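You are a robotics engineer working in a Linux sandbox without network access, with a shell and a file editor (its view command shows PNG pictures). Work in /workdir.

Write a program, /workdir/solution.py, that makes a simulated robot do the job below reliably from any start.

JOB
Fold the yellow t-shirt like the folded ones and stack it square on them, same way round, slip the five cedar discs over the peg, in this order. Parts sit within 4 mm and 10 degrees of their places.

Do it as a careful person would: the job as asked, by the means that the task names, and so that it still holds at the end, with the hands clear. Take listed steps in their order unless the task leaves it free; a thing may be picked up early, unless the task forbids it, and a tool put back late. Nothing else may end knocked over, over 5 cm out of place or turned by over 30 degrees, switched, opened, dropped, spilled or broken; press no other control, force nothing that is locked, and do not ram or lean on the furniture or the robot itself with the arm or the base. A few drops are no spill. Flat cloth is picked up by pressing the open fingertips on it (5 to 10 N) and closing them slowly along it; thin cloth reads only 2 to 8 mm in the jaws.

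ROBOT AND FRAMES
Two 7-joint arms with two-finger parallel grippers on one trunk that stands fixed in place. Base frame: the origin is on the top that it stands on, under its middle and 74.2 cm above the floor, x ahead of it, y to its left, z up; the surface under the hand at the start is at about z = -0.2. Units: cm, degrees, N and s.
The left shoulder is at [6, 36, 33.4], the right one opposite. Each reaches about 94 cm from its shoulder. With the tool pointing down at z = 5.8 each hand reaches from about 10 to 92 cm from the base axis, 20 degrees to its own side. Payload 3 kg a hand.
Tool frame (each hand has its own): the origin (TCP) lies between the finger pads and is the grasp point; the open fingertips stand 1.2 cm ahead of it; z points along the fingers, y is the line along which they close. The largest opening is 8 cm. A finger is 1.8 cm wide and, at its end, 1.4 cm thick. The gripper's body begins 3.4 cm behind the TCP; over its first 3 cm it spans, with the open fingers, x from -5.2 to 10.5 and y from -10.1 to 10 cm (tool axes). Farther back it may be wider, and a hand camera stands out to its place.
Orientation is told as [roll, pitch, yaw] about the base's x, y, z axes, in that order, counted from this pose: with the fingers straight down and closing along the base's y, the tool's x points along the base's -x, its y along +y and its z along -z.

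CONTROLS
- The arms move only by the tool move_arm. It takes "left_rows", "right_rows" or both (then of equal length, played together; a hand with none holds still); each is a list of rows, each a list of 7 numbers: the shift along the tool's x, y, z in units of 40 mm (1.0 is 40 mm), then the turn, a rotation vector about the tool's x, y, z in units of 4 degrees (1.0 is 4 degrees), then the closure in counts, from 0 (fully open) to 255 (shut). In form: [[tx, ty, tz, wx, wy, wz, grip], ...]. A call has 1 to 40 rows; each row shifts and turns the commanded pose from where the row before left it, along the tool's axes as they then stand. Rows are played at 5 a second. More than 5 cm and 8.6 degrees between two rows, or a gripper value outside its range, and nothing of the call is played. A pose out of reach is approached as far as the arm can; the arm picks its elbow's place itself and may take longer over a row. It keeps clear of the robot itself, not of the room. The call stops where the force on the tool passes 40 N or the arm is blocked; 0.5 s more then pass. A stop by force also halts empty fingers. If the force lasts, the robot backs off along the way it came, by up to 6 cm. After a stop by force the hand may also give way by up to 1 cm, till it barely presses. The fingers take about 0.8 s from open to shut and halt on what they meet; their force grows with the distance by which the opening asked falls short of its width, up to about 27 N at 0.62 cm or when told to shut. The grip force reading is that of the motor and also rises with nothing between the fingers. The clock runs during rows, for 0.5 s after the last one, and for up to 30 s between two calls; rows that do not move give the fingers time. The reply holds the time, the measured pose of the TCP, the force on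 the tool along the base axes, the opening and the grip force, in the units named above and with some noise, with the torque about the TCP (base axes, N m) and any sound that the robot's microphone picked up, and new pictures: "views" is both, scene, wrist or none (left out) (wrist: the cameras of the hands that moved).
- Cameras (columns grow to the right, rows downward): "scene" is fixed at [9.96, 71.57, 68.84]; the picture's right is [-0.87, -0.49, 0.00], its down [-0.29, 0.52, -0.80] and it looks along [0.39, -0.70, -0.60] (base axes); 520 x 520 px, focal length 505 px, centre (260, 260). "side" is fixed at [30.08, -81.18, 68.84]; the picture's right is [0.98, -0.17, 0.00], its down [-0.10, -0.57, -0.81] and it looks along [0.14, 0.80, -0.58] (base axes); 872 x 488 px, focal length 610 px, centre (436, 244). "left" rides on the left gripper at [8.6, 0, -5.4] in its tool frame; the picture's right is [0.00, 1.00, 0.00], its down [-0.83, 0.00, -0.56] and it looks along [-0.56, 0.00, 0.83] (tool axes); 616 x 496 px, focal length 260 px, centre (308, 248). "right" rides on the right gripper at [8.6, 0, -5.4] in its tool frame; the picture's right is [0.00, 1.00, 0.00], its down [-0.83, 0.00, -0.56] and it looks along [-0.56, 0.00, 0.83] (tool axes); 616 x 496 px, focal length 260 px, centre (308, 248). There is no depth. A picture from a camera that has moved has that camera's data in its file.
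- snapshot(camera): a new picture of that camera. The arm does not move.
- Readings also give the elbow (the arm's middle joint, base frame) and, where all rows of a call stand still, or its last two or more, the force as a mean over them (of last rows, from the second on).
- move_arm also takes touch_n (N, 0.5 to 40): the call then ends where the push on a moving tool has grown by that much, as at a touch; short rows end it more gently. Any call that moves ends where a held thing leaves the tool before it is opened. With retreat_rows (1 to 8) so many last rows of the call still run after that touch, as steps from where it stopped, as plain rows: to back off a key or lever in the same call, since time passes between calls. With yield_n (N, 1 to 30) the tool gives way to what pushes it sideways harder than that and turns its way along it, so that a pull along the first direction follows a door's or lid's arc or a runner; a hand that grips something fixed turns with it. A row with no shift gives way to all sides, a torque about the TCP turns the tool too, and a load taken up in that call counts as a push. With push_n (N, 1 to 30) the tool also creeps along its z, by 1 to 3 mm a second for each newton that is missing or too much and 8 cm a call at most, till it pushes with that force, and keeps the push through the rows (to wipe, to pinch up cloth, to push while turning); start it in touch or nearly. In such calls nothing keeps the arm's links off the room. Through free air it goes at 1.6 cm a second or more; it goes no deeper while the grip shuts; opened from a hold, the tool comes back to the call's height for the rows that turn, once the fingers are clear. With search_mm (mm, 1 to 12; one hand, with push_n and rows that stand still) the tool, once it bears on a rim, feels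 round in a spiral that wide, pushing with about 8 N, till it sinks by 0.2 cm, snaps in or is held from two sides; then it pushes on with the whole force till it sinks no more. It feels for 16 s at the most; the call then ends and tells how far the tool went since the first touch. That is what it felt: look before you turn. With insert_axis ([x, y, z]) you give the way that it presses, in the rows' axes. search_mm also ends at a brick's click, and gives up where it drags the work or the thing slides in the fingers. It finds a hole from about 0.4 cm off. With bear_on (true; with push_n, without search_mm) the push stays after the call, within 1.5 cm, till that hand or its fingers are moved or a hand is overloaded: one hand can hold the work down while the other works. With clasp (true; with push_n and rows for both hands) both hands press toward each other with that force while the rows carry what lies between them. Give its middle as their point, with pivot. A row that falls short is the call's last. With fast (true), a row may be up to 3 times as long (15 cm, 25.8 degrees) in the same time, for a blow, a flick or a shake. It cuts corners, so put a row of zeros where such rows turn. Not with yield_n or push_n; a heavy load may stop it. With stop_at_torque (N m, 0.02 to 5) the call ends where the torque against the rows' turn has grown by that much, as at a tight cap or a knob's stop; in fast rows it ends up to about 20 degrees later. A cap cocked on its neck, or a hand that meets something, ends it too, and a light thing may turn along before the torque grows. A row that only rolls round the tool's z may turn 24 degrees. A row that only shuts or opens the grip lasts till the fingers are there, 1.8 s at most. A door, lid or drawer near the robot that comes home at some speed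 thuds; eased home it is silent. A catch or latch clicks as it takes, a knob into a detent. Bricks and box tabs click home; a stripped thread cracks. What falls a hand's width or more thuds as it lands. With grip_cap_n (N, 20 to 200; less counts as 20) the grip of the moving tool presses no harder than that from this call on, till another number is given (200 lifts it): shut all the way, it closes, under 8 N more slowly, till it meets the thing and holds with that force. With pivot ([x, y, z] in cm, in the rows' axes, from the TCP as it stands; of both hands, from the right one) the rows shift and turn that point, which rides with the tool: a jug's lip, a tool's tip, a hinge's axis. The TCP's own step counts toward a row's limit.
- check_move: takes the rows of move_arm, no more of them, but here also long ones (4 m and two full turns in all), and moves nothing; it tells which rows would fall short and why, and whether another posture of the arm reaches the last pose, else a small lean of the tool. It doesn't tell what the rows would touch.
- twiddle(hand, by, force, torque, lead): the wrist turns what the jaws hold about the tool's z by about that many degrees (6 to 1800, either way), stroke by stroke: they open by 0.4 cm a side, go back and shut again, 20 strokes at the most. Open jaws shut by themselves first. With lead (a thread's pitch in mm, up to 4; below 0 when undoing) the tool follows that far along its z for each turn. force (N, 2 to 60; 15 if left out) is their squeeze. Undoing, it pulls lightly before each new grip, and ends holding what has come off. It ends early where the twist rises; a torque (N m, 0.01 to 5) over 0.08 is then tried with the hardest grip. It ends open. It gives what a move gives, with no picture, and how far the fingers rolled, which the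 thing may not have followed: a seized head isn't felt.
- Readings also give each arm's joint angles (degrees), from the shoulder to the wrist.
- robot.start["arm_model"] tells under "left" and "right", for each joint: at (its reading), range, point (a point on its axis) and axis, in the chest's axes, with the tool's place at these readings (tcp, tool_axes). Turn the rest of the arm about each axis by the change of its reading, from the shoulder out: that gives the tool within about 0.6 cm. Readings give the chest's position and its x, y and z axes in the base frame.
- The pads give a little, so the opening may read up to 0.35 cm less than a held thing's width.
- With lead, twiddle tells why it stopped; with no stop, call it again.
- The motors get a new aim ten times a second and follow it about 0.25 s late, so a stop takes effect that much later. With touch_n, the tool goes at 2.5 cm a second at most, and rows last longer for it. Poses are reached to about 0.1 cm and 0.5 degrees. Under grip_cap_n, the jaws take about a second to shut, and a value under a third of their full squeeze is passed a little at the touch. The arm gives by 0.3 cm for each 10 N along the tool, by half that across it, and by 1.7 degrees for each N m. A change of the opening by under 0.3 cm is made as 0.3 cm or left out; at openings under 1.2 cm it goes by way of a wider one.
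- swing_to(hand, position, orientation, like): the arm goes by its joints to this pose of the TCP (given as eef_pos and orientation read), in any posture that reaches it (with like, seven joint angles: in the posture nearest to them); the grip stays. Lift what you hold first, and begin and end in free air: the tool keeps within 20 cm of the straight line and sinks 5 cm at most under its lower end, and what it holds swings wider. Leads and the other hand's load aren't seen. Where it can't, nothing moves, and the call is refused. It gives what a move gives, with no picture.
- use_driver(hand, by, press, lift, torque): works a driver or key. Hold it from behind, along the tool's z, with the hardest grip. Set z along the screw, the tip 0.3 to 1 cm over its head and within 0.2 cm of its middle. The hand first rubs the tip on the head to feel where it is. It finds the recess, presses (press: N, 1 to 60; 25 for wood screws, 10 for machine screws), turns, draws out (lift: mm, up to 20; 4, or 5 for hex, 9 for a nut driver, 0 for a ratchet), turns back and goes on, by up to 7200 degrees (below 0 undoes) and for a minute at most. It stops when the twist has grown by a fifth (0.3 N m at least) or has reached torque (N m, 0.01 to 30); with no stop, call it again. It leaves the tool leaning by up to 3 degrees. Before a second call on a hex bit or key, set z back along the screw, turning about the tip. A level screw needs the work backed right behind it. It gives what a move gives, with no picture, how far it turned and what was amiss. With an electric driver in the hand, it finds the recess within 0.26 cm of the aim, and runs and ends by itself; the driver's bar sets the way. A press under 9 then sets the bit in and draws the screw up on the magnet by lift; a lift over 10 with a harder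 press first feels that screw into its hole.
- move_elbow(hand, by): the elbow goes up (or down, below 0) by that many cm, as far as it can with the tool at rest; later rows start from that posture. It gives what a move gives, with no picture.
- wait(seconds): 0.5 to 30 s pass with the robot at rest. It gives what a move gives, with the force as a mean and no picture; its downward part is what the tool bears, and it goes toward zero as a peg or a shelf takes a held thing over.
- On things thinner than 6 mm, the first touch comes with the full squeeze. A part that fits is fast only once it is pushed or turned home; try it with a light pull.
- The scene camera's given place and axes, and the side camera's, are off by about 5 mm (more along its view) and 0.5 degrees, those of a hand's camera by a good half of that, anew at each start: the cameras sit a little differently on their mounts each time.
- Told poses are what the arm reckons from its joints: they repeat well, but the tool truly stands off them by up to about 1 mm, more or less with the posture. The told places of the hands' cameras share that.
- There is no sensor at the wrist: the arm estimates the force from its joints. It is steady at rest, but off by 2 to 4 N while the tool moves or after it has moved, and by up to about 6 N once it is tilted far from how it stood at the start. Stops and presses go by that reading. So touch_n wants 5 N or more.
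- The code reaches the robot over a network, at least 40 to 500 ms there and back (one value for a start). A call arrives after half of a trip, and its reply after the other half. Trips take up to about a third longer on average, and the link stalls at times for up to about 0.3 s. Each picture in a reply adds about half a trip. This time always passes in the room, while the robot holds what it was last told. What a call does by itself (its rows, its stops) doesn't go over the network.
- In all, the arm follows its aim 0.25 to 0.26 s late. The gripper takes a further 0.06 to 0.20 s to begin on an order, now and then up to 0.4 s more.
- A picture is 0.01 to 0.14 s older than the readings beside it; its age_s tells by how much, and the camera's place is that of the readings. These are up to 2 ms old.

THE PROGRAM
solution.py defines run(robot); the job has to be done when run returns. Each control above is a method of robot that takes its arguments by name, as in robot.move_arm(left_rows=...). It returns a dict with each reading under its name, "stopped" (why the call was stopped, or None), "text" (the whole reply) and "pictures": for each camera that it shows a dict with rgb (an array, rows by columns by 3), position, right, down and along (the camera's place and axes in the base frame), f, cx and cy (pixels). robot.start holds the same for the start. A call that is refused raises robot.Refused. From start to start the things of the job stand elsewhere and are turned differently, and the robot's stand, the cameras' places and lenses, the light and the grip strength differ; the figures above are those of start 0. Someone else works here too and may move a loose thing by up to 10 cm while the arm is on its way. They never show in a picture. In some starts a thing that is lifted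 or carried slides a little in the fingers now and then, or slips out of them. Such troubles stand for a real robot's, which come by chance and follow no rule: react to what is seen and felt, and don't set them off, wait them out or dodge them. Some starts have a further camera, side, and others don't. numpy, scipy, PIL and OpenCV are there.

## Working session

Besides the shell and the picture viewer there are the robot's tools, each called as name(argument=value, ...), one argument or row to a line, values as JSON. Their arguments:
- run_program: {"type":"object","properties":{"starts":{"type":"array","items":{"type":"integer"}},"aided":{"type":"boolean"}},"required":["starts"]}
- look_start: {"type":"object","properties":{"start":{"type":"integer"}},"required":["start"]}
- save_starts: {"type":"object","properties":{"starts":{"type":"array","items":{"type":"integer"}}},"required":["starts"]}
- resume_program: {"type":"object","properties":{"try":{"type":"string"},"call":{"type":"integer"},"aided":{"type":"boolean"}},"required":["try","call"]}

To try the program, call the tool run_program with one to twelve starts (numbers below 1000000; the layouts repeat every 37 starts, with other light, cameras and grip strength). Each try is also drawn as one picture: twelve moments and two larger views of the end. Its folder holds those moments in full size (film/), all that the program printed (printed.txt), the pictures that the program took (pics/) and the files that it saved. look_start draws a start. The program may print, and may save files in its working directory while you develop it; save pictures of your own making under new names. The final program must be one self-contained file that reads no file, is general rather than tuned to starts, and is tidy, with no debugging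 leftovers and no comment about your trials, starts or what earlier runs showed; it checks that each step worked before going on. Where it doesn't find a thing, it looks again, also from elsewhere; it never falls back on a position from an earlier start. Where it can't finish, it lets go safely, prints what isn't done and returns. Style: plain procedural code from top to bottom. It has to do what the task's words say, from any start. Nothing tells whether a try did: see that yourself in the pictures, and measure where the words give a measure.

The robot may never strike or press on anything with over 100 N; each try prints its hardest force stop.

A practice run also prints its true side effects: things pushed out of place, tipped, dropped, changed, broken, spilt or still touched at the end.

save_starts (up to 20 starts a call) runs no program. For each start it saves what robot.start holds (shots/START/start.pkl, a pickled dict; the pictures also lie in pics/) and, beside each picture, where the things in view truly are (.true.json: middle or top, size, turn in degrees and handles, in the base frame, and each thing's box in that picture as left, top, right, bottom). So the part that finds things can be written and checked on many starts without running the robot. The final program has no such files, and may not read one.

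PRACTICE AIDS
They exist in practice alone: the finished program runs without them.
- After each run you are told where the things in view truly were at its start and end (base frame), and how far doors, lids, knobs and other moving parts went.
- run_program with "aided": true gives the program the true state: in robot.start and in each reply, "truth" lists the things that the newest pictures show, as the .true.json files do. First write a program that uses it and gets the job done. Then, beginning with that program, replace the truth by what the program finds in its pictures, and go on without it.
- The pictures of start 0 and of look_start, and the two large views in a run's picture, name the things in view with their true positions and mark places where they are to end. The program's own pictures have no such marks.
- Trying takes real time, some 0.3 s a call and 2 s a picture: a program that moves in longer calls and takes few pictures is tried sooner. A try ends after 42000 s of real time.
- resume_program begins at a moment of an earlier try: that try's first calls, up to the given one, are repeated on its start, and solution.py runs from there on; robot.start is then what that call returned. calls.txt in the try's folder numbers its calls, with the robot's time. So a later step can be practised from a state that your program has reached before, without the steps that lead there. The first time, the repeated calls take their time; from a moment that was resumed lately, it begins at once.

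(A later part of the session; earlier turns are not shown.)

```bash
cd /workdir; cat src/1_base.py src/2_vision.py
```

```text
"""Fold the yellow t-shirt, stack it on the folded ones, then slip the five cedar discs over the peg.

Units are cm, degrees and N, in the base frame. A hand's pose is [x, y, z, yaw, lean_x, lean_y]:
the lean tells which way, and by how many degrees, the wrist stands off from straight above the fingers.
"""
import cv2
import numpy as np
from scipy import ndimage, optimize
from scipy.spatial.transform import Rotation

# The robot.
HANDS = ("left", "right")
SHOULDER = {"left": np.array([6.0, 36.0, 33.4]), "right": np.array([6.0, -36.0, 33.4])}
MID_YAW = {"left": -45.0, "right": 45.0}
DOWN = np.diag([-1.0, 1.0, -1.0])
CAMERA = np.array([8.6, 0.0, -5.4])
TIP = 1.2
HULL = np.array([[x, y, -3.4] for x, y in [(10.5, 2.5), (10.5, -2.5), (6, 0), (3, 10), (3, -10), (-3, 10),
                                           (-3, -10), (0, 5), (0, -5), (-5.2, 0)]])
# Its fixed parts as upright cylinders: x, y, radius, foot, top.
POSTS = [(0, -0.5, 2.5, 0, 120), (1, 0, 6.5, 0, 16), (6, 36, 9, 0, 60), (6, -36, 9, 0, 60),
         (6, 36, 12, 27, 40), (6, -36, 12, 27, 40)]

# The flat shirt: u runs across from its middle line, v from the hem to the collar.
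HALF_SHIRT = np.array([[0, 0], [15.9, 0], [15.9, 25], [18.5, 22.5], [24.7, 29], [13.3, 37], [6.2, 40.3],
                       [5.3, 41.6], [3.5, 39.9], [0, 39.5]])
SHIRT = np.vstack([HALF_SHIRT, HALF_SHIRT[::-1] * [-1, 1]])
DOT = np.array([0.0, 30.0])
LANDMARKS = {"hem": HALF_SHIRT[1], "sleeve": HALF_SHIRT[4], "shoulder": HALF_SHIRT[5]}
# The two-handed holds that open a shirt out, from the last one back to the first.
STEPS = ("crease", "edge", "diagonal", "sleeves")
PINCH_Z, LAY_Z, ROLL = 1.8, 2.8, 18
PILE_TOP = 4.8

# Maps of the table are indexed [x, y], with PX cells a centimetre.
PX = 5
MAP_CORNER = np.array([-15.0, -110.0])
CELLS = MAP_CORNER + np.indices((115 * PX, 185 * PX)).transpose(1, 2, 0) / PX

# The robot, its last readings, and what has been found out about the table.
world = {}


# ---------------------------------------------------------------- geometry

def unit(angle):
    return np.stack([np.cos(np.radians(angle)), np.sin(np.radians(angle))], -1)


def heading(v):
    return np.degrees(np.arctan2(v[..., 1], v[..., 0]))


def length(v):
    return np.linalg.norm(v, axis=-1)


def wrap(angle):
    return (angle + 180) % 360 - 180


def frame_at(origin, angle):
    """A plane frame is three rows: its origin and its two axes."""
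    return np.array([origin, unit(angle), unit(angle + 90)])


def out_of(frame, points):
    points = np.asarray(points, float)
    return (frame[..., :1, :] if points.ndim > 1 else frame[..., 0, :]) + points @ frame[..., 1:, :]


def into(frame, points):
    return (points - frame[0]) @ frame[1:].T


def resample(polygon, step):
    closed = np.vstack([polygon, polygon[:1]])
    walked = np.r_[0, np.cumsum(length(np.diff(closed, axis=0)))]
    return np.stack([np.interp(np.arange(0, walked[-1], step), walked, c) for c in closed.T], 1)


def sample(grid, points):
    cells = (np.asarray(points, float)[..., :2] - MAP_CORNER) * PX
    return ndimage.map_coordinates(grid, cells.reshape(-1, 2).T, order=1, mode="nearest").reshape(cells.shape[:-1])


def depth_in(mask):
    """The distance to a region's rim: above zero inside it, below zero outside."""
    inside, outside = (cv2.distanceTransform(m.astype(np.uint8), cv2.DIST_L2, 0) for m in (mask, ~mask))
    return np.clip(np.where(mask, inside - 0.5, 0.5 - outside) / PX, -200, 200)


def region(polygon):
    corners = np.round((polygon - MAP_CORNER)[:, ::-1] * PX * 16).astype(np.int32)
    return cv2.fillPoly(np.zeros(CELLS.shape[:2], np.uint8), [corners], 1, shift=4) > 0


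# ---------------------------------------------------------------- the arms

def place(hand, xy, z, yaw, lean=(0, 0)):
    """A pose, or many, with the yaw counted within the wrist's range."""
    xy, lean = np.asarray(xy, float), np.asarray(lean, float)
    mid = heading(xy[..., :2] - SHOULDER[hand][:2]) + MID_YAW[hand]
    return np.stack(np.broadcast_arrays(xy[..., 0], xy[..., 1], z, mid + wrap(yaw - mid), lean[..., 0], lean[..., 1]), -1)


def raised(q, by):
    return q + np.array([0, 0, by, 0, 0, 0])


def tool_axes(q):
    rows = q.reshape(-1, 6)
    lean = Rotation.from_rotvec(rows[:, [5, 4, 3]] * [-1, 1, 0], degrees=True).as_matrix()
    yaw = Rotation.from_rotvec(rows[:, [5, 4, 3]] * [0, 0, 1], degrees=True).as_matrix()
    return (lean @ yaw @ DOWN).reshape(q.shape[:-1] + (3, 3))


def reading(hand, name):
    return world["reply"][hand + "_" + name]


def measured_axes(hand):
    return Rotation.from_euler("xyz", reading(hand, "orientation"), degrees=True).as_matrix() @ DOWN


def pose(hand):
    axes, position = measured_axes(hand), reading(hand, "eef_pos")
    lean = unit(heading(-axes[:, 2])) * np.degrees(np.arccos(np.clip(-axes[2, 2], -1, 1)))
    upright = Rotation.from_rotvec([lean[1], -lean[0], 0], degrees=True).as_matrix() @ axes
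    return place(hand, position, position[2], heading(-upright[:, 0]), lean)


def leeway(hand, q):
    """By how many cm poses keep within the arm's reach and clear of the robot and the things on the table."""
    axes = tool_axes(q)
    along = axes[..., 2]
    stem = q[..., :3] - 20.7 * along
    outward = (stem - SHOULDER[hand]) * [1, 1, 0]
    offset = outward - along * np.sum(outward * along, -1, keepdims=True)
    wrist = stem - 8.8 * offset / length(offset)[..., None]
    span = length(wrist - SHOULDER[hand])
    twist = abs(wrap(q[..., 3] - heading(outward) - MID_YAW[hand]))
    room = [70.5 - span, span - 22.5, length(outward) - 21, (158 - twist) / 4]
    hull = q[..., None, :3] + HULL @ np.swapaxes(axes, -1, -2)
    for x, y, radius, foot, top in POSTS:
        parts = [(hull, 1.0), (stem[..., None, :], 5.0)] + [(wrist[..., None, :], 8.0)] * int(y != SHOULDER[hand][1])
        for points, thick in parts:
            over = abs(points[..., 2] - (foot + top) / 2) - (top - foot) / 2
            room.append(np.maximum(np.hypot(points[..., 0] - x, points[..., 1] - y) - radius, over).min(-1) - thick)
    for depth, top in world["obstacles"].values():
        room.append(2 * np.maximum(-sample(depth, hull), hull[..., 2] - world["table_z"] - top).min(-1))
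    return np.min(room, axis=0)


def counts(gap):
    return float(np.clip(255 * (1 - gap / 8), 0, 255))


def play(rows, **options):
    world["reply"] = world["robot"].move_arm(**{hand + "_rows": r for hand, r in rows.items()}, **options)
    return not world["reply"]["stopped"]


def rows_through(hand, path):
    position, axes, rows = np.array(reading(hand, "eef_pos")), measured_axes(hand), []
    for q, turned in zip(path, tool_axes(path)):
        step = np.r_[axes.T @ (q[:3] - position), Rotation.from_matrix(axes.T @ turned).as_rotvec(degrees=True)]
        rows.append([*map(float, step / 4), counts(world["gap"][hand])])
        position, axes = q[:3], turned
    return rows


def go(*stops, speed=22.0, turn=38.0, gap=None, **options):
    """Move through stops, each a dict of a pose for every moving hand. True if the hands arrived."""
    ways = {hand: np.array([pose(hand)] + [stop[hand] for stop in stops]) for hand in stops[0]}
    if gap is not None:
        world["gap"].update(dict.fromkeys(ways, gap))
    steps = np.diff(list(ways.values()), axis=1)
    seconds = np.maximum(length(steps[..., :3]) / speed, length(steps[..., 3:]) / turn).max(0)
    due = np.r_[0, np.cumsum(5 * seconds + 1e-6)]
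    ticks = np.linspace(0, due[-1], int(np.ceil(due[-1])) + 1)[1:]
    rows = {hand: rows_through(hand, np.stack([np.interp(ticks, due, c) for c in way.T], 1)) for hand, way in ways.items()}
    if any(length(row[:3]) > 1.22 or length(row[3:6]) > 2.1 for r in rows.values() for row in r):
        options["fast"] = True
    for first in range(0, len(ticks), 40):
        if not play({hand: r[first:first + 40] for hand, r in rows.items()}, **options):
            return False
    return all(length(pose(hand)[:3] - way[-1, :3]) < 1.2 for hand, way in ways.items())


def travel(*stops, gap=None):
    return go(*stops, speed=48, turn=95, gap=gap)


def grip(hands, gaps, **options):
    world["gap"].update(dict.fromkeys(hands, gaps[-1]))
    return play(dict.fromkeys(hands, [[0, 0, 0, 0, 0, 0, counts(gap)] for gap in gaps]), **options)


def let_go(hands, gap):
    """Open the fingers and draw them back."""
    grip(hands, [gap])
    return go({hand: pose(hand) - np.r_[7 * measured_axes(hand)[:, 2], 0, 0, 0] for hand in hands})


# ---------------------------------------------------------------- seeing

def eye_pose(hand, spot, height, yaw, tilt=0.0):
    """The pose with the hand's camera over a spot, looking down, or by tilt degrees ahead."""
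    q = place(hand, spot, world["table_z"] + height, yaw, unit(yaw) * (34.2 - tilt))
    q[..., :3] -= tool_axes(q) @ CAMERA
    return q


def picture(hand):
    return world["robot"].snapshot(camera=hand)["pictures"][hand]


def seen_at(pic, points):
    """The colours that a hand's picture shows at these points, and whether it sees them past its open fingers."""
    rays = points - pic["position"]
    ahead = np.maximum(rays @ np.asarray(pic["along"]), 1e-3)
    right, down = rays @ np.asarray(pic["right"]) / ahead, rays @ np.asarray(pic["down"]) / ahead
    col, row = pic["cx"] + pic["f"] * right - 0.5, pic["cy"] + pic["f"] * down - 0.5
    smooth = cv2.GaussianBlur(pic["rgb"].astype(np.float32), (0, 0), 0.7)
    rgb = cv2.remap(smooth, col.astype(np.float32), row.astype(np.float32), cv2.INTER_LINEAR) + 4
    seen = (col > 1) & (col < smooth.shape[1] - 2) & (row > 1) & (down < 0.7) & ((down < 0.26) | (abs(right) < 0.3))
    return rgb, seen


def top_view(pic, height):
    return seen_at(pic, np.dstack([CELLS, np.full(CELLS.shape[:2], world["table_z"] + height)]))


def redness(rgb):
    return (rgb[..., 0] - rgb[..., 1]) / np.maximum(rgb[..., 0], rgb[..., 1])


def yellowness(rgb):
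    return 1 - rgb[..., 2] / rgb[..., 1] - 1.3 * abs(redness(rgb))


def tidied(mask, operation, size):
    kernel = cv2.getStructuringElement(cv2.MORPH_ELLIPSE, (int(size * PX) | 1,) * 2)
    return cv2.morphologyEx(mask.astype(np.uint8), operation, kernel) > 0


def largest(mask):
    labels, count = ndimage.label(mask)
    return labels == 1 + np.argmax(np.bincount(labels.ravel())[1:]) if count else mask


def area(mask):
    return mask.sum() / PX ** 2


def outline_of(mask):
    contours = cv2.findContours(mask.astype(np.uint8), cv2.RETR_EXTERNAL, cv2.CHAIN_APPROX_NONE)[0]
    return resample(MAP_CORNER + max(contours, key=len)[:, 0, ::-1] / PX, 0.7)


def box_of(outline, angle):
    """The rectangle that an outline follows best, as a frame (x within 45 degrees of angle) and its size."""
    angles = angle + np.arange(-45, 45, 0.5)
    spans = [np.percentile(outline @ unit(angles + turn).T, [7, 93], axis=0) for turn in (0, 90)]
    best = np.argmin(np.diff(spans[0], axis=0) * np.diff(spans[1], axis=0))
    frame = frame_at((0, 0), angles[best])
    low, high = into(frame, outline).min(0), into(frame, outline).max(0)
    return frame_at(out_of(frame, (low + high) / 2), angles[best]), high - low


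def find_pile(pic):
    """The top folded shirt: a frame whose x runs from its collar to its fold, and its size."""
    rgb, seen = top_view(pic, 4.2)
    green = -redness(rgb)
    bright = seen & (rgb[..., 1] > 0.4 * np.percentile(rgb[..., 1][seen], 80)) & (rgb[..., 1] > 0.9 * rgb[..., 2])
    level = (np.percentile(green[bright], 40) + np.sort(green[bright])[-150 * PX ** 2:].min()) / 2
    labels, count = ndimage.label(tidied(bright & (green > level), cv2.MORPH_OPEN, 0.8))
    for label in 1 + np.flatnonzero(np.bincount(labels.ravel())[1:] > 200 * PX ** 2):
        mask = ndimage.binary_fill_holes(labels == label)
        frame, size = box_of(outline_of(mask), 0)
        if size[0] < size[1]:
            frame, size = box_of(outline_of(mask), heading(frame[2]))
        if size[0] < 30 and area(mask) > 0.7 * size.prod():
            along = into(frame, CELLS[mask])[:, 0]
            if np.sum(along > size[0] / 2 - 2) < np.sum(along < 2 - size[0] / 2):
                frame = frame_at(frame[0], heading(-frame[1]))
            return {"frame": frame, "size": size, "mask": mask, "whole": seen[tidied(mask, cv2.MORPH_DILATE, 2)].all()}
    return None


def find_shirt(pic, height=0.5):
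    """The yellow shirt as seen from above, with the place of the red dot of its print if that shows."""
    rgb, seen = top_view(pic, height)
    yellow = yellowness(rgb)
    lit = seen & (world["on_table"] > -4) & (rgb[..., 1] > 25)
    if area(lit) < 150:
        return None
    cloth = np.sort(yellow[lit])[-100 * PX ** 2]
    wood = min(np.median(yellow[lit & (yellow > -0.03) & (yellow < cloth - 0.2)]), 0.25) if cloth > 0.35 else 1
    mask = tidied(lit & (yellow > (cloth + wood) / 2), cv2.MORPH_OPEN, 0.6)
    tint = redness(rgb) - np.median(redness(rgb)[lit])
    printed = tidied(mask, cv2.MORPH_DILATE, 5) & lit & (abs(tint) > 0.15) & (world["free"] > 1) & (rgb.max(-1) > 50)
    printed &= (tint < 0) | (rgb[..., 0] > 0.7 * np.median(rgb[..., 0][lit]))
    mask = ndimage.binary_fill_holes(largest(tidied(mask | tidied(printed, cv2.MORPH_OPEN, 0.6), cv2.MORPH_CLOSE, 1.4)))
    if area(mask) < 100:
        return None
    dot = largest(tidied(mask & (redness(rgb) > np.median(redness(rgb)[mask]) + 0.25), cv2.MORPH_OPEN, 1.0))
    return {"mask": mask, "depth": depth_in(mask), "outline": outline_of(mask), "rgb": rgb,
            "dot": CELLS[dot].mean(0) if area(dot) > 3 else None,
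            "whole": seen[tidied(mask, cv2.MORPH_DILATE, 1)].all()}


def find_edge(pic, middle, angle, reach):
    """The table's edge that lies toward angle from a spot: its outward normal and its offset along that."""
    best = (-np.inf, None, None)
    offsets = np.arange(8, 60, 0.5)
    for normal in angle + np.arange(-8, 8.1, 1):
        points = out_of(frame_at(middle, normal), np.stack(np.meshgrid(offsets, np.arange(-reach, reach), indexing="ij"), -1))
        rgb, seen = seen_at(pic, np.dstack([points, np.full(points.shape[:2], world["table_z"])]))
        wood = np.minimum(yellowness(rgb), 0.15) + 0.1 * np.log(rgb[..., 1])
        drop = np.where(seen[:-3] & seen[3:], np.clip(wood[:-3] - wood[3:], -0.3, 0.3), 0).mean(1)
        drop = ndimage.gaussian_filter1d(drop, 1)
        if drop.max() > best[0]:
            best = (drop.max(), unit(normal), middle @ unit(normal) + offsets[np.argmax(drop)] + 0.75)
    return best[1:]


def map_table(pics):
    """Note where the table ends, which part of it is bare, and the middle of the room for folding."""
    pile = world["pile"]["frame"]
    far, far_at = find_edge(pics["right"], out_of(pile, (-5, -40)), heading(pile[1]), 22)
    side, side_at = find_edge(pics["right"], out_of(pile, (-8, -40)), heading(far) - 90, 20)
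    world["on_table"] = np.minimum(far_at - CELLS @ far, side_at - CELLS @ side).astype(np.float32)
    world["work"] = frame_at(np.linalg.solve([far, side], [far_at - 20, (side_at + pile[0] @ side + 10) / 2]), heading(far))
    views = {hand: top_view(pic, 0.5) for hand, pic in pics.items()}
    nearer = length(CELLS - pics["left"]["position"][:2]) < length(CELLS - pics["right"]["position"][:2]) + 20
    things = np.zeros(CELLS.shape[:2], bool)
    for hand, share in (("left", nearer), ("right", ~(nearer & views["left"][1]))):
        rgb, seen = views[hand]
        seen = seen & (world["on_table"] > 1.5)
        things |= seen & share & (redness(rgb) > np.median(redness(rgb)[seen]) + 0.14) & (rgb[..., 0] > 35)
    labels = ndimage.label(tidied(things, cv2.MORPH_OPEN, 1.0))[0]
    things = (labels > 0) & (np.bincount(labels.ravel())[labels] > 25 * PX ** 2)
    stack = tidied(world["pile"]["mask"], cv2.MORPH_DILATE, 1.5)
    bare = ~(things | tidied(stack, cv2.MORPH_DILATE, 3))
    for x, y, radius, foot, top in POSTS:
        bare &= (CELLS[..., 0] > x + min(radius, 9)) | (abs(CELLS[..., 1] - y) > radius)
    world["free"] = np.minimum(depth_in(bare), world["on_table"])
    world["obstacles"].update(low=(depth_in(things), 3.0), pile=(depth_in(stack), 5.0))


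def feel_table(shirt):
    """Find the table's height with the right hand's fingertips, on a bare spot."""
    room = np.minimum(np.minimum(world["free"], -shirt["depth"]), 12) - 0.1 * length(CELLS - world["work"][0])
    spots = CELLS[::PX, ::PX][room[::PX, ::PX] > 2]
    poses = place("right", spots, world["table_z"] + 3.2, heading(spots - SHOULDER["right"][:2]) + 90)
    q = poses[np.argmax(sample(room, spots) + 5 * np.minimum(leeway("right", poses), 3))]
    if not (travel({"right": raised(q, 12)}, gap=3) and go({"right": q})):
        return False
    grip(["right"], [3] * 14, push_n=7)
    world["table_z"] = pose("right")[2] - TIP
    return go({"right": raised(q, 14)})


def look_from(stop):
    """Lift the hands off the work, bring them to these poses with open fingers, and take their pictures."""
    clear = {hand: raised(pose(hand), max(0, world["table_z"] + 17 - pose(hand)[2])) for hand in stop}
    if not travel(clear, stop, gap=8):
        for hand in stop:
            if not travel({hand: stop[hand]}):
                unwind(hand)
                travel({hand: stop[hand]})


def unwind(hand):
    """Bring an arm back to the posture that it began in."""
    robot = world["robot"]
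    go({hand: raised(pose(hand), max(0, world["table_z"] + 20 - pose(hand)[2]))})
    try:
        world["reply"] = robot.swing_to(hand=hand, position=robot.start[hand + "_eef_pos"],
                                        orientation=robot.start[hand + "_orientation"], like=robot.start[hand + "_joint angles"])
    except robot.Refused as refusal:
        print("The %s arm can't swing back: %s" % (hand, refusal))


def rest_pose(hand):
    return place(hand, (46, 26) if hand == "left" else (30, -66), 34, -60 if hand == "left" else 30)


def survey():
    """Find the pile, the table's edges and height, and the room to work in."""
    for spot in [(48, 12), (55, 28), (45, -8), (35, 20), (60, 5)]:
        look_from({"left": eye_pose("left", spot, 52, 0, 8), "right": eye_pose("right", np.add(spot, (0, -50)), 50, 0, 8)})
        pile = find_pile(picture("left"))
        if pile is None:
            continue
        ahead = frame_at(pile["frame"][0], wrap(4 * heading(pile["frame"][1])) / 4)
        look_from({"left": eye_pose("left", out_of(ahead, (-6, 2)), 48, heading(ahead[1]), 6),
                   "right": eye_pose("right", out_of(ahead, (-2, -46)), 52, heading(ahead[1]), 10)})
        pics = {hand: picture(hand) for hand in HANDS}
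        world["pile"] = find_pile(pics["left"])
        if world["pile"] is None:
            continue
        map_table(pics)
        shirt = find_shirt(pics["right"]) or look_at_shirt()
        if shirt and feel_table(shirt):
            world["pile"] = find_pile(pics["left"]) or world["pile"]
            map_table(pics)
            return True
    return False


def look_at_shirt():
    """See the whole shirt from above with the right hand's camera, from several places if need be."""
    work, shirt = world["work"], None
    spots = [out_of(work, offset) for offset in [(0, 0), (0, 25), (-12, -15), (10, -10)]]
    for spot in spots:
        if shirt:
            spot = (shirt["outline"].min(0) + shirt["outline"].max(0)) / 2
        look_from({"left": rest_pose("left"), "right": eye_pose("right", spot, 50, heading(work[1]), 10)})
        shirt = find_shirt(picture("right"))
        if shirt and shirt["whole"]:
            break
    return shirt
```

```bash
cd /workdir; cat src/3_model.py src/4_plan.py
```

```text
# ---------------------------------------------------------------- how the shirt lies

SHIRT_RIM = resample(SHIRT, 1.5)
SHIRT_DEPTH = depth_in(region(SHIRT + (40, 0)))


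def in_shirt(points):
    return sample(SHIRT_DEPTH, points + (40, 0))


def past_crease(lie, points):
    """A lie is [x, y, turn, crease angle, crease offset]: the flat shirt, folded once along a line, on the table."""
    return (points - (0, 21)) @ unit(lie[3]) - lie[4]


def mirrored(lie, points):
    return points - 2 * past_crease(lie, points)[..., None] * unit(lie[3])


def on_table(lie, points):
    points = np.asarray(points, float)
    return out_of(frame_at(lie[:2], lie[2]), np.where(past_crease(lie, points)[..., None] > 0, mirrored(lie, points), points))


def misfit(lie, shirt):
    rim = into(frame_at(lie[:2], lie[2]), shirt["outline"][::2])
    inside = np.minimum(np.maximum(in_shirt(rim), in_shirt(mirrored(lie, rim))), -past_crease(lie, rim) - 0.3)
    outside = np.minimum(sample(shirt["depth"], on_table(lie, SHIRT_RIM)), 0)
    dot = 0 if shirt["dot"] is None else max(0, length(on_table(lie, DOT) - shirt["dot"]) - 1.5)
    return np.r_[inside, outside, [dot] * 8]


def refine(lie, shirt):
    for scale in (2.0, 0.7):
        lie = optimize.least_squares(misfit, lie, args=(shirt,), loss="cauchy", f_scale=scale, x_scale=[1, 1, 3, 3, 1], max_nfev=20).x
    return np.minimum(abs(misfit(lie, shirt)), 4).mean(), lie


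def fit_shirt(shirt):
    """The lie that explains the shirt's outline best, and its mean error."""
    angles = np.arange(0, 360, 5)
    rays = unit(angles)
    seen = (shirt["outline"] @ rays.T).max(0)
    turned = (np.arange(len(angles)) - np.arange(len(angles))[:, None]) % len(angles)
    guesses = []
    for angle in range(0, 360, 10):
        for offset in range(0, 28, 2):
            extent = (on_table([0, 0, 0, angle, offset], SHIRT_RIM) @ rays.T).max(0)
            gaps = seen - extent[turned]
            shifts = 2 * gaps @ rays / len(angles)
            errors = abs(gaps - shifts @ rays.T).mean(1)
            for turn in np.flatnonzero((errors < np.roll(errors, 1)) & (errors <= np.roll(errors, -1)) & (errors < 2.2)):
                lie = np.r_[shifts[turn], angles[turn], angle, offset]
                guesses.append((np.minimum(abs(misfit(lie, shirt)), 4).mean(), lie))
    starts = []
    for error, lie in sorted(guesses, key=lambda guess: guess[0]):
        if len(starts) < 10 and all(abs(wrap(lie[2:4] - other[2:4])).max() > 25 for other in starts):
            starts.append(lie)
    return min([refine(lie, shirt) for lie in starts], key=lambda fit: fit[0], default=(np.inf, None))


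def face_of(lie, shirt):
    """1 if the main part of the shirt lies face up, -1 if face down, 0 if that can't be seen."""
    part = -1 if past_crease(lie, DOT) > 0 else 1
    if abs(past_crease(lie, DOT)) < 1:
        return 0
    if shirt["dot"] is not None:
        return part
    return -part if in_shirt(mirrored(lie, DOT)) < -1 else 0


def lies_single(lie, point):
    return abs(past_crease(lie, point)) < 3 or in_shirt(mirrored(lie, point)) < -1.5


def inward_from(shirt, point):
    ring = unit(np.arange(0, 360, 10))
    return unit(heading(np.clip(sample(shirt["depth"], point + 2.5 * ring) + 0.3, 0, 0.6) @ ring))


def tips_of(shirt):
    """Corners that stick out of the outline, sharpest first: (bluntness, where to pinch, inward direction)."""
    outline = shirt["outline"]
    blunt = sample(cv2.GaussianBlur(shirt["mask"].astype(np.float32), (0, 0), 3.0 * PX), outline)
    corners = np.flatnonzero(blunt == ndimage.minimum_filter1d(blunt, 13, mode="wrap"))
    tips = [(blunt[i], outline[i], inward_from(shirt, outline[i])) for i in corners[np.argsort(blunt[corners])]]
    return [(b, point + 1.4 * inward, inward) for b, point, inward in tips if sample(world["free"], point + 1.4 * inward) > 1.5]


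# ---------------------------------------------------------------- planning holds and lays

def pair(left, right, height, rolls=(0,)):
    """Both hands' poses at two points, with the cameras outward and the wrists leaning apart, and their leeway.

    rolls are further leans across the hands' line, to choose from."""
    line, width = heading(left - right), length(left - right)
    stop, room = {}, [(115 - abs(wrap(line - 90))) / 6, width - 11]
    leans = [(lean, least, roll) for roll in rolls for lean, least in ((10, 22), (20, 0), (0, 28), (-12, 38))]
    for hand, point, outward in (("left", left, line), ("right", right, line + 180)):
        poses = np.array([place(hand, point, world["table_z"] + height, outward + 180, roll + lean * unit(outward))
                          for lean, _, roll in leans])
        rooms = np.minimum(leeway(hand, poses), [width - least for _, least, _ in leans])
        best = np.argmax(np.minimum(rooms, 3), axis=0)[None]
        stop[hand] = np.take_along_axis(poses, best[..., None], 0)[0]
        room.append(np.take_along_axis(rooms, best, 0)[0])
    return stop, np.min(room, axis=0)


def left_first(a, b):
    return abs(wrap(heading(a - b) - 95)) < 90


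def pinch_room(a, b, either_way=True):
    first = np.expand_dims(left_first(a, b) | (not either_way), -1)
    room = pair(np.where(first, a, b), np.where(first, b, a), PINCH_Z)[1]
    return np.min([room, 2 * sample(world["free"], a) - 3, 2 * sample(world["free"], b) - 3], axis=0)


def strain(room):
    return np.maximum(0, 3 - room) ** 2


def placements(shape, lines):
    """Frames (origin, toward the left hand, toward the trailing cloth) in which a shape lies on bare table, and their cost."""
    x, y, line, side = (g.ravel() for g in np.meshgrid(np.arange(-16, 11, 2), np.arange(-16, 17, 2), lines, (-90, 90)))
    frames = np.stack([out_of(world["work"], np.c_[x, y]), unit(line), unit(line + side)], 1)
    frames[:, 0] = out_of(frames, -(shape.min(0) + shape.max(0)) / 2)
    cost = 8 * np.mean(np.maximum(0, 1.5 - sample(world["free"], out_of(frames, shape))) ** 2, axis=1)
    keep = cost < cost.min() + 25
    return frames[keep], (cost + 0.02 * np.hypot(x, y))[keep]


def lay_stop(frames, width, behind, height, roll=0):
    ends = [out_of(frames, (side * width / 2, behind)) for side in (1, -1)]
    return pair(*ends, height, [-r * frames[..., 2, :] for r in (roll, ROLL - roll, -ROLL)])


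def plan_lay(held, face, then):
    """Where to lay the shirt down when the hands hold these two points of it (left, right).

    face is 1 if the flat shirt's u and v are counted as seen from its front, -1 if from its back, and 0 if
    either side may end up on top. then(lands) gives the cost of the steps that follow, from where points land."""
    width = length(held[0] - held[1])
    hold = frame_at(held.mean(0), heading(held[0] - held[1]))
    hold[2] *= np.sign(into(hold, np.array([0, 21.0]))[1])

    def hanging(points):
        along, down = np.moveaxis(into(hold, np.asarray(points, float)), -1, 0)
        return np.stack([along, abs(down) - 1], -1)

    shape = hanging(SHIRT_RIM[::2])
    drop = shape[:, 1].max() + 1
    frames, cost = placements(shape, np.arange(30, 151, 10))
    cost = cost + 30 * (face * np.linalg.det(frames[:, 1:]) * np.linalg.det(hold[1:]) < 0)
    room = np.minimum(lay_stop(frames, width, 0, LAY_Z, ROLL)[1], lay_stop(frames, width, 0, LAY_Z + 7, ROLL)[1])
    order = np.argsort(cost + 3 * strain(room))[:1500]
    frames, cost, room = frames[order], cost[order], room[order]
    cost = cost + then(lambda point: out_of(frames, hanging(point)))
    plans = []
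    for short in (-3, 0, 3, 6, 9):
        rooms = np.minimum(room, lay_stop(frames, width + 2, drop - short, drop + 4)[1])
        costs = cost + 3 * strain(rooms) + 1000 * (rooms < 0) + 0.12 * (short + 3) ** 2
        best = np.argmin(costs)
        plans.append({"cost": costs[best], "frame": frames[best], "width": width, "drop": drop, "run": drop - short})
    return min(plans, key=lambda plan: plan["cost"])


def side_of(name, side):
    return LANDMARKS[name] * (side, 1)


def crease_ends(side):
    u = world["pile"]["size"][1] / 2
    return np.array([[side * u, 1.3], [side * u, np.interp(u, *HALF_SHIRT[[6, 5]].T) - 1.3]])


def cross_ends():
    """Where the left and the right hand lift the shirt once its sides are folded."""
    depth, width = world["pile"]["size"]
    return np.array([[side * (width / 2 - 1.6), SHIRT[:, 1].max() - depth - 0.6] for side in (1, -1)])


def later_cost(step, side, lands):
    """How hard the steps after this one will be, given where the shirt's points land."""
    def cost(a, b):
        return np.minimum(strain(pinch_room(lands(a), lands(b))), 60)

    if step == "sleeves":
        return np.minimum(*[cost(side_of("hem", s), side_of("sleeve", -s))
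                            + 20 * ~left_first(lands(side_of("hem", s)), lands(side_of("sleeve", -s))) for s in (1, -1)])
    if step == "diagonal":
        return cost(side_of("hem", side), side_of("shoulder", side))
    if step == "edge":
        return np.minimum(cost(*crease_ends(1)), cost(*crease_ends(-1)))
    return 2 * cost(*crease_ends(-side)) + 3 * strain(pinch_room(*map(lands, cross_ends()), False))


def pinch_spot(shirt, lie, point, inward=None):
    """Where to pinch a point of the shirt's rim, and how far the outline misses it there."""
    ring = unit(np.arange(0, 360, 10))
    if inward is None:
        inward = unit(heading((in_shirt(point + 2.5 * ring) > 0) @ ring))
        expected, within = on_table(lie, [point, point + inward])
        found = shirt["outline"][np.argmin(length(shirt["outline"] - (expected + 4 * (expected - within))))]
        return found + 1.5 * inward_from(shirt, found), length(found - expected)
    steps = np.arange(-4, 8, 0.2)
    line = on_table(lie, point + steps[:, None] * inward)
    first = np.argmax(sample(shirt["depth"], line) > 1.2)
    return line[first], abs(steps[first])


def holds_on(shirt, lie):
    """The two-handed holds that this lie offers, each a step on the way to the first side fold."""
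    face = face_of(lie, shirt)
    choices = [("sleeves", 1, [side_of("sleeve", 1), side_of("sleeve", -1)])]
    for side in (1, -1):
        choices += [("diagonal", side, [side_of("hem", side), side_of("sleeve", -side)]),
                    ("edge", side, [side_of("hem", side), side_of("shoulder", side)])]
        if face == 1 and all(past_crease(lie, crease_ends(side)) < -3):
            choices.append(("crease", side, crease_ends(side)))
    holds = []
    for step, side, held in choices:
        inward = np.array([[0, 1], [0, -1]]) if step == "crease" else [None, None]
        spots, misses = zip(*[pinch_spot(shirt, lie, point, way) for point, way in zip(held, inward)])
        room = pinch_room(*spots)
        if room < 0 or max(misses) > 3.9 or not all(lies_single(lie, point) for point in held):
            continue
        order = [0, 1] if left_first(*spots) else [1, 0]
        holds.append({"step": step, "side": side, "held": np.array(held)[order], "spots": np.array(spots)[order],
                      "face": face * (step in ("edge", "crease")),
                      "cost": 45 * STEPS.index(step) + 2 * strain(room) + 4 * sum(np.maximum(0, np.array(misses) - 1) ** 2)})
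    return sorted(holds, key=lambda hold: hold["cost"])


def best_hold(shirt, lie, last):
    best = None
    for hold in holds_on(shirt, lie):
        hold["cost"] += 40 * last.count(hold["step"])
        if best is None or hold["cost"] < best["cost"]:
            hold["lay"] = plan_lay(hold["held"], hold["face"], lambda lands: later_cost(hold["step"], hold["side"], lands))
            hold["cost"] += hold["lay"]["cost"]
            if hold["lay"]["cost"] < 1000 and (best is None or hold["cost"] < best["cost"]):
                best = hold
    return best


def hold_by_tips(shirt):
    """Two far-apart corners of a shirt whose lie isn't known."""
    tips, best = tips_of(shirt)[:6], None
    for blunt_a, a, _ in tips:
        for blunt_b, b, _ in tips:
            if length(a - b) > 33 and left_first(a, b) and pinch_room(a, b) > 0:
                cost = 60 * (blunt_a + blunt_b) - length(a - b) + strain(pinch_room(a, b))
                if best is None or cost < best["cost"]:
                    best = {"step": "tips", "spots": np.array([a, b]), "cost": cost}
    if best:
        best["lay"] = plan_lay(np.array([side_of("hem", 1), side_of("sleeve", -1)]), 0, lambda lands: later_cost("diagonal", 1, lands))
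    return best if best and best["lay"]["cost"] < 1000 else None


def plan_trail(hand):
    """Stops along which one hand trails the hanging shirt out, so that both its ends can be pinched."""
    shape = np.array([[-24, 0], [-10, 5], [-10, -5], [5, 9], [5, -9], [22, 6], [22, -6]], float)
    frames, cost = placements(shape, np.arange(30, 171, 10))
    cost = cost + sum(np.minimum(strain(pinch_room(out_of(frames, (20, t)), out_of(frames, (-22, 0)))), 30) for t in (-5, 5))
    now, way, plans = pose(hand), 1 if hand == "right" else -1, []
    for run in (48, 40, 30, 20, 10):
        line = heading(frames[:, 1])
        yaw = line + 180 * (hand == "left")
        low = place(hand, out_of(frames, (-22 * way, 0)), world["table_z"] + LAY_Z, yaw, -10 * unit(yaw))
        high = place(hand, out_of(frames, ((run - 22) * way, 0)), world["table_z"] + 53, yaw, -10 * unit(yaw))
        room = np.minimum(leeway(hand, low), leeway(hand, high))
        costs = cost + 3 * strain(room) + 1000 * (room < 0) + 2 * (48 - run)
        plans.append((costs.min(), high[np.argmin(costs)], low[np.argmin(costs)]))
    high, low = min(plans, key=lambda plan: plan[0])[1:]
    return [{hand: q} for q in (raised(now, max(0, world["table_z"] + 30 - now[2])), high, low)]
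```

```bash
cd /workdir; cat src/5_shirt.py src/7_run.py; cat dev/mk.sh dev/tail.py dev/ed.py dev/tile.py
```

```text
# ---------------------------------------------------------------- handling the shirt

def has_cloth(hand):
    return world["gap"][hand] == 0 and reading(hand, "finger_gap") > 0.08


def pinch(stop, opening=3.0):
    """Press the open fingertips on the cloth and close them slowly. True if every hand has cloth."""
    above = {hand: raised(q, 13) for hand, q in stop.items()}
    if len(stop) == 2:
        apart = 4 * unit(heading(stop["left"] - stop["right"]))
        wide = {"left": above["left"] + np.r_[apart, 0, 0, 0, 0], "right": above["right"]}
        arrived = travel({"left": (2 * pose("left") + wide["left"]) / 3, "right": above["right"]}, wide, above, gap=opening)
    else:
        arrived = travel(above, gap=opening)
    if not (arrived and go(stop)):
        return False
    grip(stop, [opening] * 2 + list(np.linspace(opening, 0, 5)[1:]) + [0], push_n=7)
    return all(map(has_cloth, stop))


def carry(*stops, **options):
    return go(*stops, **options) and all(map(has_cloth, stops[0]))


def trail_out(hand):
    """Let the shirt hang from one hand, then trail it out along the table."""
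    stops = plan_trail(hand)
    other = HANDS[hand == "left"]
    if length(pose(other)[:3] - rest_pose(other)[:3]) > 2:
        look_from({other: rest_pose(other)})
    if carry(*stops[:2], speed=30, turn=60) or has_cloth(hand):
        go(stops[2])
    let_go([hand], 3)


def give_up_hold():
    """After a hold went wrong, get the shirt back onto the table and the hands off it."""
    holding = [hand for hand in HANDS if has_cloth(hand)]
    high = holding and pose(holding[-1])[2] > world["table_z"] + 6
    keep = holding[-1:] if high else []
    others = [hand for hand in HANDS if hand not in keep and world["gap"][hand] < 8]
    if others:
        let_go(others, 4)
    if keep:
        trail_out(keep[0])
    return False


def lay_stops(frame, width, run, drop, rise=0.0):
    """The way down from a hanging hold: along a slope, so that the cloth is laid behind the hands."""
    return [lay_stop(frame, width, behind, rise + height, roll)[0]
            for behind, height, roll in [(run, drop + 4, 0), (3, LAY_Z + 3, ROLL), (0, LAY_Z, ROLL)]]


def lift_and_lay(hold):
    """Pinch two points, let the shirt hang taut between them, and lay it down as planned."""
    lay, spots = hold["lay"], hold["spots"]
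    frame, run, height = lay["frame"], lay["run"], lay["drop"] + 4
    width = length(spots[0] - spots[1])
    full = lay["width"] - (0.6 if hold["step"] == "crease" else 2.8)
    width = width - 2 if hold["step"] == "tips" else min(width - 0.3, full) if hold["step"] == "crease" else full - 3
    if not (pinch(pair(*spots, PINCH_Z)[0])
            and carry(pair(*spots, 14)[0], lay_stop(frame, width, run, height)[0], speed=28, turn=55)):
        return give_up_hold()
    if width < full - 1:
        go(lay_stop(frame, full + (3 if hold["step"] == "tips" else 0.5), run, height)[0], speed=2.5, touch_n=5)
        width = length(pose("left")[:2] - pose("right")[:2]) - 0.5
    if not (all(map(has_cloth, HANDS)) and carry(*lay_stops(frame, width, run, lay["drop"]))):
        return give_up_hold()
    let_go(HANDS, 3)
    return True


def lift_by_a_tip(shirt, missed):
    """Pinch the sharpest corner of a heap, deeper after each miss, and trail the shirt out by it."""
    choices = []
    for blunt, point, inward in tips_of(shirt):
        for hand in HANDS:
            yaws = heading(inward) + np.array([0, 180, 30, -30, 60, -60])
            for lean in (0, 15, -15):
                poses = place(hand, point + missed * inward, world["table_z"] + PINCH_Z, yaws, -lean * unit(yaws))
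                costs = 100 * blunt + 3 * strain(leeway(hand, poses)) + np.arange(6) + abs(lean) / 10 + 20 * (hand == "left")
                choices.append((costs.min(), hand, poses[np.argmin(costs)]))
    if not choices:
        return False
    hand, q = min(choices, key=lambda choice: choice[0])[1:]
    if hand == "left":
        look_from({"right": rest_pose("right")})
    if not pinch({hand: q}, 3.4):
        return give_up_hold()
    trail_out(hand)
    return True


def fold_first_side():
    """Open the shirt out, hold by hold, until it lies face up with one side folded under. Gives its lie."""
    done, missed = [], 0
    while world["moves_left"] > 0:
        world["moves_left"] -= 1
        shirt = look_at_shirt()
        if shirt is None:
            return None
        error, lie = fit_shirt(shirt)
        hold = best_hold(shirt, lie, done[-3:-1]) if error < 0.75 else None
        if hold is None and done[-2:] != ["tips", "tips"]:
            hold = hold_by_tips(shirt)
        done.append(hold["step"] if hold else "trail")
        if hold is None:
            missed = 0 if lift_by_a_tip(shirt, missed) else missed + 1
        elif lift_and_lay(hold) and hold["step"] == "crease":
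            frame, side = hold["lay"]["frame"], hold["side"]
            turn = heading(frame[1]) - heading(hold["held"][0] - hold["held"][1])
            origin = out_of(frame_at(out_of(frame, (0, -1)), turn), -hold["held"].mean(0))
            return np.r_[origin, turn, 90 - 90 * side, abs(hold["held"][0, 0])]
    return None


def fold_second_side(lie):
    """Check the first fold, then lift the other side at its crease and lay it so that its flap goes under."""
    shirt = look_at_shirt()
    if shirt is None:
        return None
    side = -np.sign(unit(lie[3])[0])
    error, lie = refine(lie, shirt)
    if error > 0.9 or abs(past_crease(lie, crease_ends(-side))).max() > 2.5:
        return None
    spots = np.array([pinch_spot(shirt, lie, point, np.array([0, way]))[0] for point, way in zip(crease_ends(side), (1, -1))])
    spots = spots if left_first(*spots) else spots[::-1]
    inward = -side * unit(lie[2])
    frame = np.array([spots.mean(0) + 1.0 * inward, unit(heading(spots[0] - spots[1])), inward])
    width, strip = length(spots[0] - spots[1]) - 0.3, world["pile"]["size"][1]
    rising = [lay_stop(frame, width, behind, height)[0] for behind, height in [(1, 6), (strip / 2, strip - 3), (strip - 1, strip + 0.5)]]
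    if not (pinch(pair(*spots, PINCH_Z)[0]) and carry(*rising) and carry(*lay_stops(frame, width, strip - 2, strip - 4.5), speed=14)):
        give_up_hold()
        return None
    let_go(HANDS, 3)
    return lie[2]


def stack_on_pile(turn):
    """Check the strip, lift it across its middle, and lay it on the pile with the hem half underneath."""
    shirt = look_at_shirt()
    if shirt is None:
        return False
    strip, size = box_of(shirt["outline"], turn)
    depth, width = world["pile"]["size"]
    if abs(size[0] - width) > 4 or abs(size[1] - SHIRT[:, 1].max()) > 4:
        return False
    spots = out_of(strip, cross_ends() - (0, SHIRT[:, 1].max() - size[1] / 2))
    pile = world["pile"]["frame"]
    frame = np.array([out_of(pile, (depth / 2 - 1.0, 0.3)), pile[2], -pile[1]])
    apart = length(spots[0] - spots[1]) - 0.2
    stops = lay_stops(frame, apart, depth + 1, depth, PILE_TOP)
    if not (pinch(pair(*spots, PINCH_Z + 0.2)[0]) and carry(pair(*spots, depth + PILE_TOP + 8)[0], {h: raised(q, 4) for h, q in stops[0].items()})
            and carry(*stops, speed=14)):
        return give_up_hold()
    let_go(HANDS, 3)
    return True


def run(robot):
    world.update(robot=robot, reply=robot.start, gap=dict.fromkeys(HANDS, 8), table_z=0.0, obstacles={}, moves_left=8)
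    if not survey():
        print("Not done: the pile or the shirt wasn't found.")
        return
    while world["moves_left"] > 0:
        lie = fold_first_side()
        turn = None if lie is None else fold_second_side(lie)
        if turn is not None and stack_on_pile(turn):
            break
    pile = world["pile"]["frame"]
    look_from({"left": eye_pose("left", out_of(pile, (0, 0)), 42, heading(pile[1]), 6), "right": eye_pose("right", world["work"][0] - (0, 8), 50, heading(pile[1]), 10)})
    find_shirt(picture("left"), 6)
    picture("right")
#!/bin/sh
# usage: mk.sh [extra files]   (dev build);  mk.sh final
cd /workdir
if [ "$1" = final ]; then cat src/*.py > solution.py; else cat src/*.py dev/tail.py "$@" > solution.py; fi
python3 -c "import ast;ast.parse(open('solution.py').read())" && wc -l solution.py


# ================================================================ DEV ONLY
import os, time, pickle, builtins, traceback
START = int(os.getcwd().split("start")[-1].split("_")[0]) if "_start" in os.getcwd() else -1
DEV = {"n": 0, "t0": time.time(), "truth": {}, "im": None}


def log(*a):
    with open("log.txt", "a") as f:
        builtins.print("[%5.1f %4d]" % (world["reply"].get("time", 0), time.time() - DEV["t0"]), *a, file=f)


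def r1(v):
    return np.round(np.asarray(v, float), 1).tolist()


def after(name):
    def deco(hook):
        inner = globals().get(name)
        def outer(*a, **k):
            out = inner(*a, **k)
            try:
                hook(out, *a, **k)
            except Exception:
                log("HOOK", traceback.format_exc())
            return out
        globals()[name] = outer
    return deco


def PXL(q):
    return np.round((np.asarray(q)[..., :2] - MAP_CORNER)[..., ::-1] * PX).astype("int32")


def flush(text=None):
    if DEV["im"] is not None:
        if text:
            DEV["text"].append(text)
        c = PXL(world["work"][0] + (0, 8))
        im = cv2.getRectSubPix(DEV["im"], (470, 320), tuple(map(float, c)))[::-1, ::-1].copy()
        for i, t in enumerate(DEV["text"]):
            cv2.putText(im, t, (3, 315 - 14 * i), 0, .45, (255, 0, 0), 1)
        cv2.imwrite("o%02d.png" % DEV["n"], im)


def picture(hand):
    r = world["robot"].snapshot(camera=hand)
    DEV["things"] = r.get("truth", [])
    for t in DEV["things"]:
        DEV["truth"][t["name"]] = t
    return r["pictures"][hand]


@after("play")
def _(out, rows, **k):
    r = world["reply"]
    extra = [l[:170] for l in r["text"].split("chest axes:")[-1].split("\n")[1:] if "so far" not in l]
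    if extra or r["stopped"]:
        log("   remark:", extra, r["stopped"] if not extra else "", [reading(h, "finger_gap") for h in HANDS])


@after("go")
def _(out, *stops, **k):
    if not out and "touch_n" not in k:
        log("   GO FAILED", {h: (r1(q), r1(pose(h)), r1(leeway(h, q)), r1(reading(h, "elbow"))) for h, q in stops[-1].items()})
    if "touch_n" in k:
        log("   stretched to %.1f of %.1f" % (length(pose("left")[:2] - pose("right")[:2]), length(stops[-1]["left"][:2] - stops[-1]["right"][:2])), [reading(h, "ft_force") for h in HANDS])


@after("pinch")
def _(out, stop, *a, **k):
    log("   pinch", out, [(h, reading(h, "finger_gap"), reading(h, "finger_force"), round(pose(h)[2] - world["table_z"], 2)) for h in stop])


@after("survey")
def _(out):
    log("survey", out, "z %.2f" % world["table_z"], r1(world["pile"]["frame"][0]), r1(heading(world["pile"]["frame"][1])), r1(world["pile"]["size"]), "work", r1(world["work"][0]), r1(heading(world["work"][1])), {k: DEV["truth"].get("folded green t-shirt", {}).get(k) for k in ("centre", "yaw")}, DEV["truth"].get("washing board", {}).get("foot_top_z"))
    pickle.dump({k: v for k, v in world.items() if k not in ("robot", "reply")}, open("world.pkl", "wb"))


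@after("find_shirt")
def _(out, pic, *a):
    if out:
        DEV["n"] += 1
        im = np.clip(out["rgb"][..., ::-1], 0, 255).astype("uint8").copy()
        im[abs(world["free"]) < .11] = (0, 255, 0)
        cv2.polylines(im, [PXL(out["outline"])], True, (0, 0, 0), 1)
        t = DEV["truth"].get("yellow t-shirt")
        if t:
            for p, c in zip(t["own_corners"] + [t["neck"]], [(0, 0, 255)] * 2 + [(0, 160, 0)] * 2 + [(0, 0, 0)]):
                cv2.circle(im, tuple(map(int, PXL(p))), 3, c, -1)
        DEV.update(im=im, text=[])
        pickle.dump((pic, t), open("o%02d.pkl" % DEV["n"], "wb"))
        log("look o%02d area %d" % (DEV["n"], area(out["mask"])), "whole" if out["whole"] else "CUT", t and (t["lies_open"], round(t["top_z"] - world["table_z"], 1)))
        flush()


@after("fit_shirt")
def _(out, shirt):
    if out[1] is not None:
        cv2.polylines(DEV["im"], [PXL(on_table(out[1], resample(SHIRT, .5)))], True, (255, 0, 0), 1)
        flush("e %.2f face %d" % (out[0], face_of(out[1], shirt)))


def show_hold(out, *a):
    if out:
        for p in out["spots"]:
            cv2.circle(DEV["im"], tuple(map(int, PXL(p))), 6, (255, 0, 255), 2)
        L = out["lay"]
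        cv2.polylines(DEV["im"], [PXL(out_of(L["frame"], [(L["width"] / 2, L["run"]), (L["width"] / 2, 0), (-L["width"] / 2, 0)]))], False, (255, 255, 255), 1)
        text = "%s cost %.0f lay %.0f run %.0f/%.0f" % (out["step"], out["cost"], L["cost"], L["run"], L["drop"])
        flush(text)
        log("  ", text)


after("best_hold")(show_hold)
after("hold_by_tips")(show_hold)
for _n in ("give_up_hold", "trail_out", "fold_second_side", "stack_on_pile", "unwind"):
    after(_n)(lambda out, *a, _n=_n: log("  ", _n, out))
import glob
def rep(old,new,n=1):
    hits=[f for f in glob.glob('/workdir/src/*.py')+['/workdir/dev/tail.py'] if old in open(f).read()]
    assert hits,('NOT FOUND',old[:80])
    tot=sum(open(f).read().count(old) for f in hits); assert n is None or tot==n,('COUNT',tot,old[:80])
    for f in hits:
        s=open(f).read(); open(f,'w').write(s.replace(old,new))
def fn(name,new):
    "replace a whole top-level function"
    for f in glob.glob('/workdir/src/*.py'):
        s=open(f).read(); i=s.find('\ndef %s('%name)
        if i>=0:
            j=s.find('\n\n\n',i+1); j=len(s)-1 if j<0 else j
            open(f,'w').write(s[:i+1]+new.strip('\n')+s[j:] if new else s[:i-2]+s[j:]); return
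    raise Exception('no fn '+name)
import sys,cv2,numpy as np
# usage: tile.py out cols width files...
out,cols,w=sys.argv[1],int(sys.argv[2]),int(sys.argv[3])
ims=[]
for f in sys.argv[4:]:
    crop=None
    if '@' in f: f,c=f.split('@'); crop=list(map(int,c.split(',')))
    im=cv2.imread(f)
    if crop: im=im[crop[1]:crop[3],crop[0]:crop[2]]
    im=cv2.resize(im,(w,int(im.shape[0]*w/im.shape[1])),interpolation=cv2.INTER_CUBIC if w>im.shape[1] else cv2.INTER_AREA)
    p=f.split('/'); cv2.putText(im,(p[1] if len(p)>2 else '')+' '+p[-1][:-4],(3,14),0,0.45,(255,0,255),1)
    ims.append(im)
rows=[]
for i in range(0,len(ims),cols):
    r=ims[i:i+cols]; h=max(x.shape[0] for x in r)
    r=[np.pad(x,((0,h-x.shape[0]),(0,0),(0,0))) for x in r]
    r=np.hstack(r); rows.append(np.pad(r,((0,0),(0,min(cols,len(ims))*w-r.shape[1]),(0,0))))
cv2.imwrite('view/'+out+'.jpg',np.vstack(rows),[1,92])
```

```bash
cd /workdir; ls runs/010_start395 runs/010_start395/film runs/010_start395/pics; cat runs/010_start395/log.txt | cut -c1-260; cat runs/010_start395/calls.txt | tail -30 | cut -c1-200
```

```text
runs/010_start395:
calls.txt
film
film.png
log.txt
o01.pkl
o01.png
o02.pkl
o02.png
o03.pkl
o03.png
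o04.pkl
o04.png
o05.pkl
o05.png
o06.pkl
o06.png
o07.pkl
o07.png
o08.pkl
o08.png
o09.pkl
o09.png
pics
printed.txt
solution.py
world.pkl

runs/010_start395/film:
00_0s.png
01_12s.png
02_31s.png
03_46s.png
04_58s.png
05_69s.png
06_88s.png
07_102s.png
08_121s.png
09_139s.png
10_170s.png
11_180s.png

runs/010_start395/pics:
000_left.json
000_left.png
000_right.json
000_right.png
000_scene.json
000_scene.png
000_side.json
000_side.png
002_left.json
002_left.png
004_left.json
004_left.png
005_right.json
005_right.png
013_right.json
013_right.png
025_right.json
025_right.png
039_right.json
039_right.png
053_right.json
053_right.png
066_right.json
066_right.png
078_right.json
078_right.png
089_right.json
089_right.png
101_left.json
101_left.png
102_right.json
102_right.png
[  3.6    5] look o01 area 293 whole (0.21, 9.3)
[ 13.9   13] survey True z -0.68 [50.1, 18.1] 4.0 [22.0, 18.4] work [48.7, -24.3] 2.0 {'centre': [50.0, 17.9, 3.2], 'yaw': 93.0} [-0.8, 8.8]
[ 16.4   16] look o02 area 304 whole (0.21, np.float64(10.0))
[ 22.5   82]    pinch True [('right', 0.36, 25.8, np.float64(1.37))]
[ 32.3  233]    trail_out None
[ 34.5  236] look o03 area 632 whole (0.44, np.float64(4.6))
[ 34.5  237]    tips cost -11 lay 0 run 32/29
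[ 42.7  296]    pinch True [('left', 0.26, 27.8, np.float64(1.56)), ('right', 0.36, 32.0, np.float64(1.57))]
[ 49.3  448]    remark: ["stopped in row 11 (right hand): the force on the tool changed by as much as was asked; the commanded pose now lies on the row's line, as far along as the tool got"]  [0.26, 0.34]
[ 49.3  448]    stretched to 48.3 of 50.1 [[1.5, -4.1, 1.0], [-0.4, 4.4, -0.3]]
[ 58.4  551] look o04 area 1022 whole (0.69, np.float64(2.8))
[ 58.4  553]    diagonal cost 92 lay 0 run 32/29
[ 68.8  625]    pinch True [('left', 0.32, 30.1, np.float64(1.41)), ('right', 0.32, 30.8, np.float64(1.47))]
[ 72.9  712]    stretched to 47.6 of 47.6 [[1.4, -2.5, -1.7], [0.2, 2.7, -0.3]]
[ 82.2  828] look o05 area 1000 whole (0.68, np.float64(2.7))
[ 82.2  829]    edge cost 48 lay 0 run 41/38
[ 93.5  924]    pinch True [('left', 0.27, 32.0, np.float64(1.55)), ('right', 0.31, 26.3, np.float64(1.48))]
[ 98.0 1003]    stretched to 34.8 of 34.8 [[2.8, -0.9, 0.8], [-0.1, 1.7, -1.0]]
[106.8 1117] look o06 area 1306 whole (0.87, np.float64(2.5))
[106.8 1119]    crease cost 0 lay 0 run 36/33
[117.2 1182]    pinch True [('left', 0.36, 24.8, np.float64(1.51)), ('right', 0.24, 23.2, np.float64(1.53))]
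[129.3 1330] look o07 area 1117 whole (0.75, np.float64(2.8))
[138.9 1413]    pinch True [('left', 0.34, 27.2, np.float64(1.41)), ('right', 0.37, 28.6, np.float64(1.44))]
[147.6 1516]    fold_second_side 62.90962415344406
[150.2 1519] look o08 area 747 whole (0.51, np.float64(3.6))
[164.2 1662]    pinch True [('left', 0.27, 22.7, np.float64(1.63)), ('right', 0.2, 23.0, np.float64(1.36))]
[177.3 1904]    stack_on_pile True
[179.6 1907] look o09 area 489 whole (0.35, np.float64(9.2))
49 106.8 s move_arm
50 107.0 s snapshot
51 112.5 s move_arm
52 114.2 s move_arm
53 117.2 s move_arm
54 120.7 s move_arm
55 124.0 s move_arm
56 125.4 s move_arm
57 126.5 s move_arm
58 129.3 s move_arm
59 129.5 s snapshot
60 133.7 s move_arm
61 135.8 s move_arm
62 138.9 s move_arm
63 141.8 s move_arm
64 145.1 s move_arm
65 146.4 s move_arm
66 147.6 s move_arm
67 150.2 s move_arm
68 150.5 s snapshot
69 153.9 s move_arm
70 156.5 s move_arm
71 164.2 s move_arm
72 169.8 s move_arm
73 174.1 s move_arm
74 176.1 s move_arm
75 177.3 s move_arm
76 179.6 s move_arm
77 179.8 s snapshot
78 180.2 s snapshot
```

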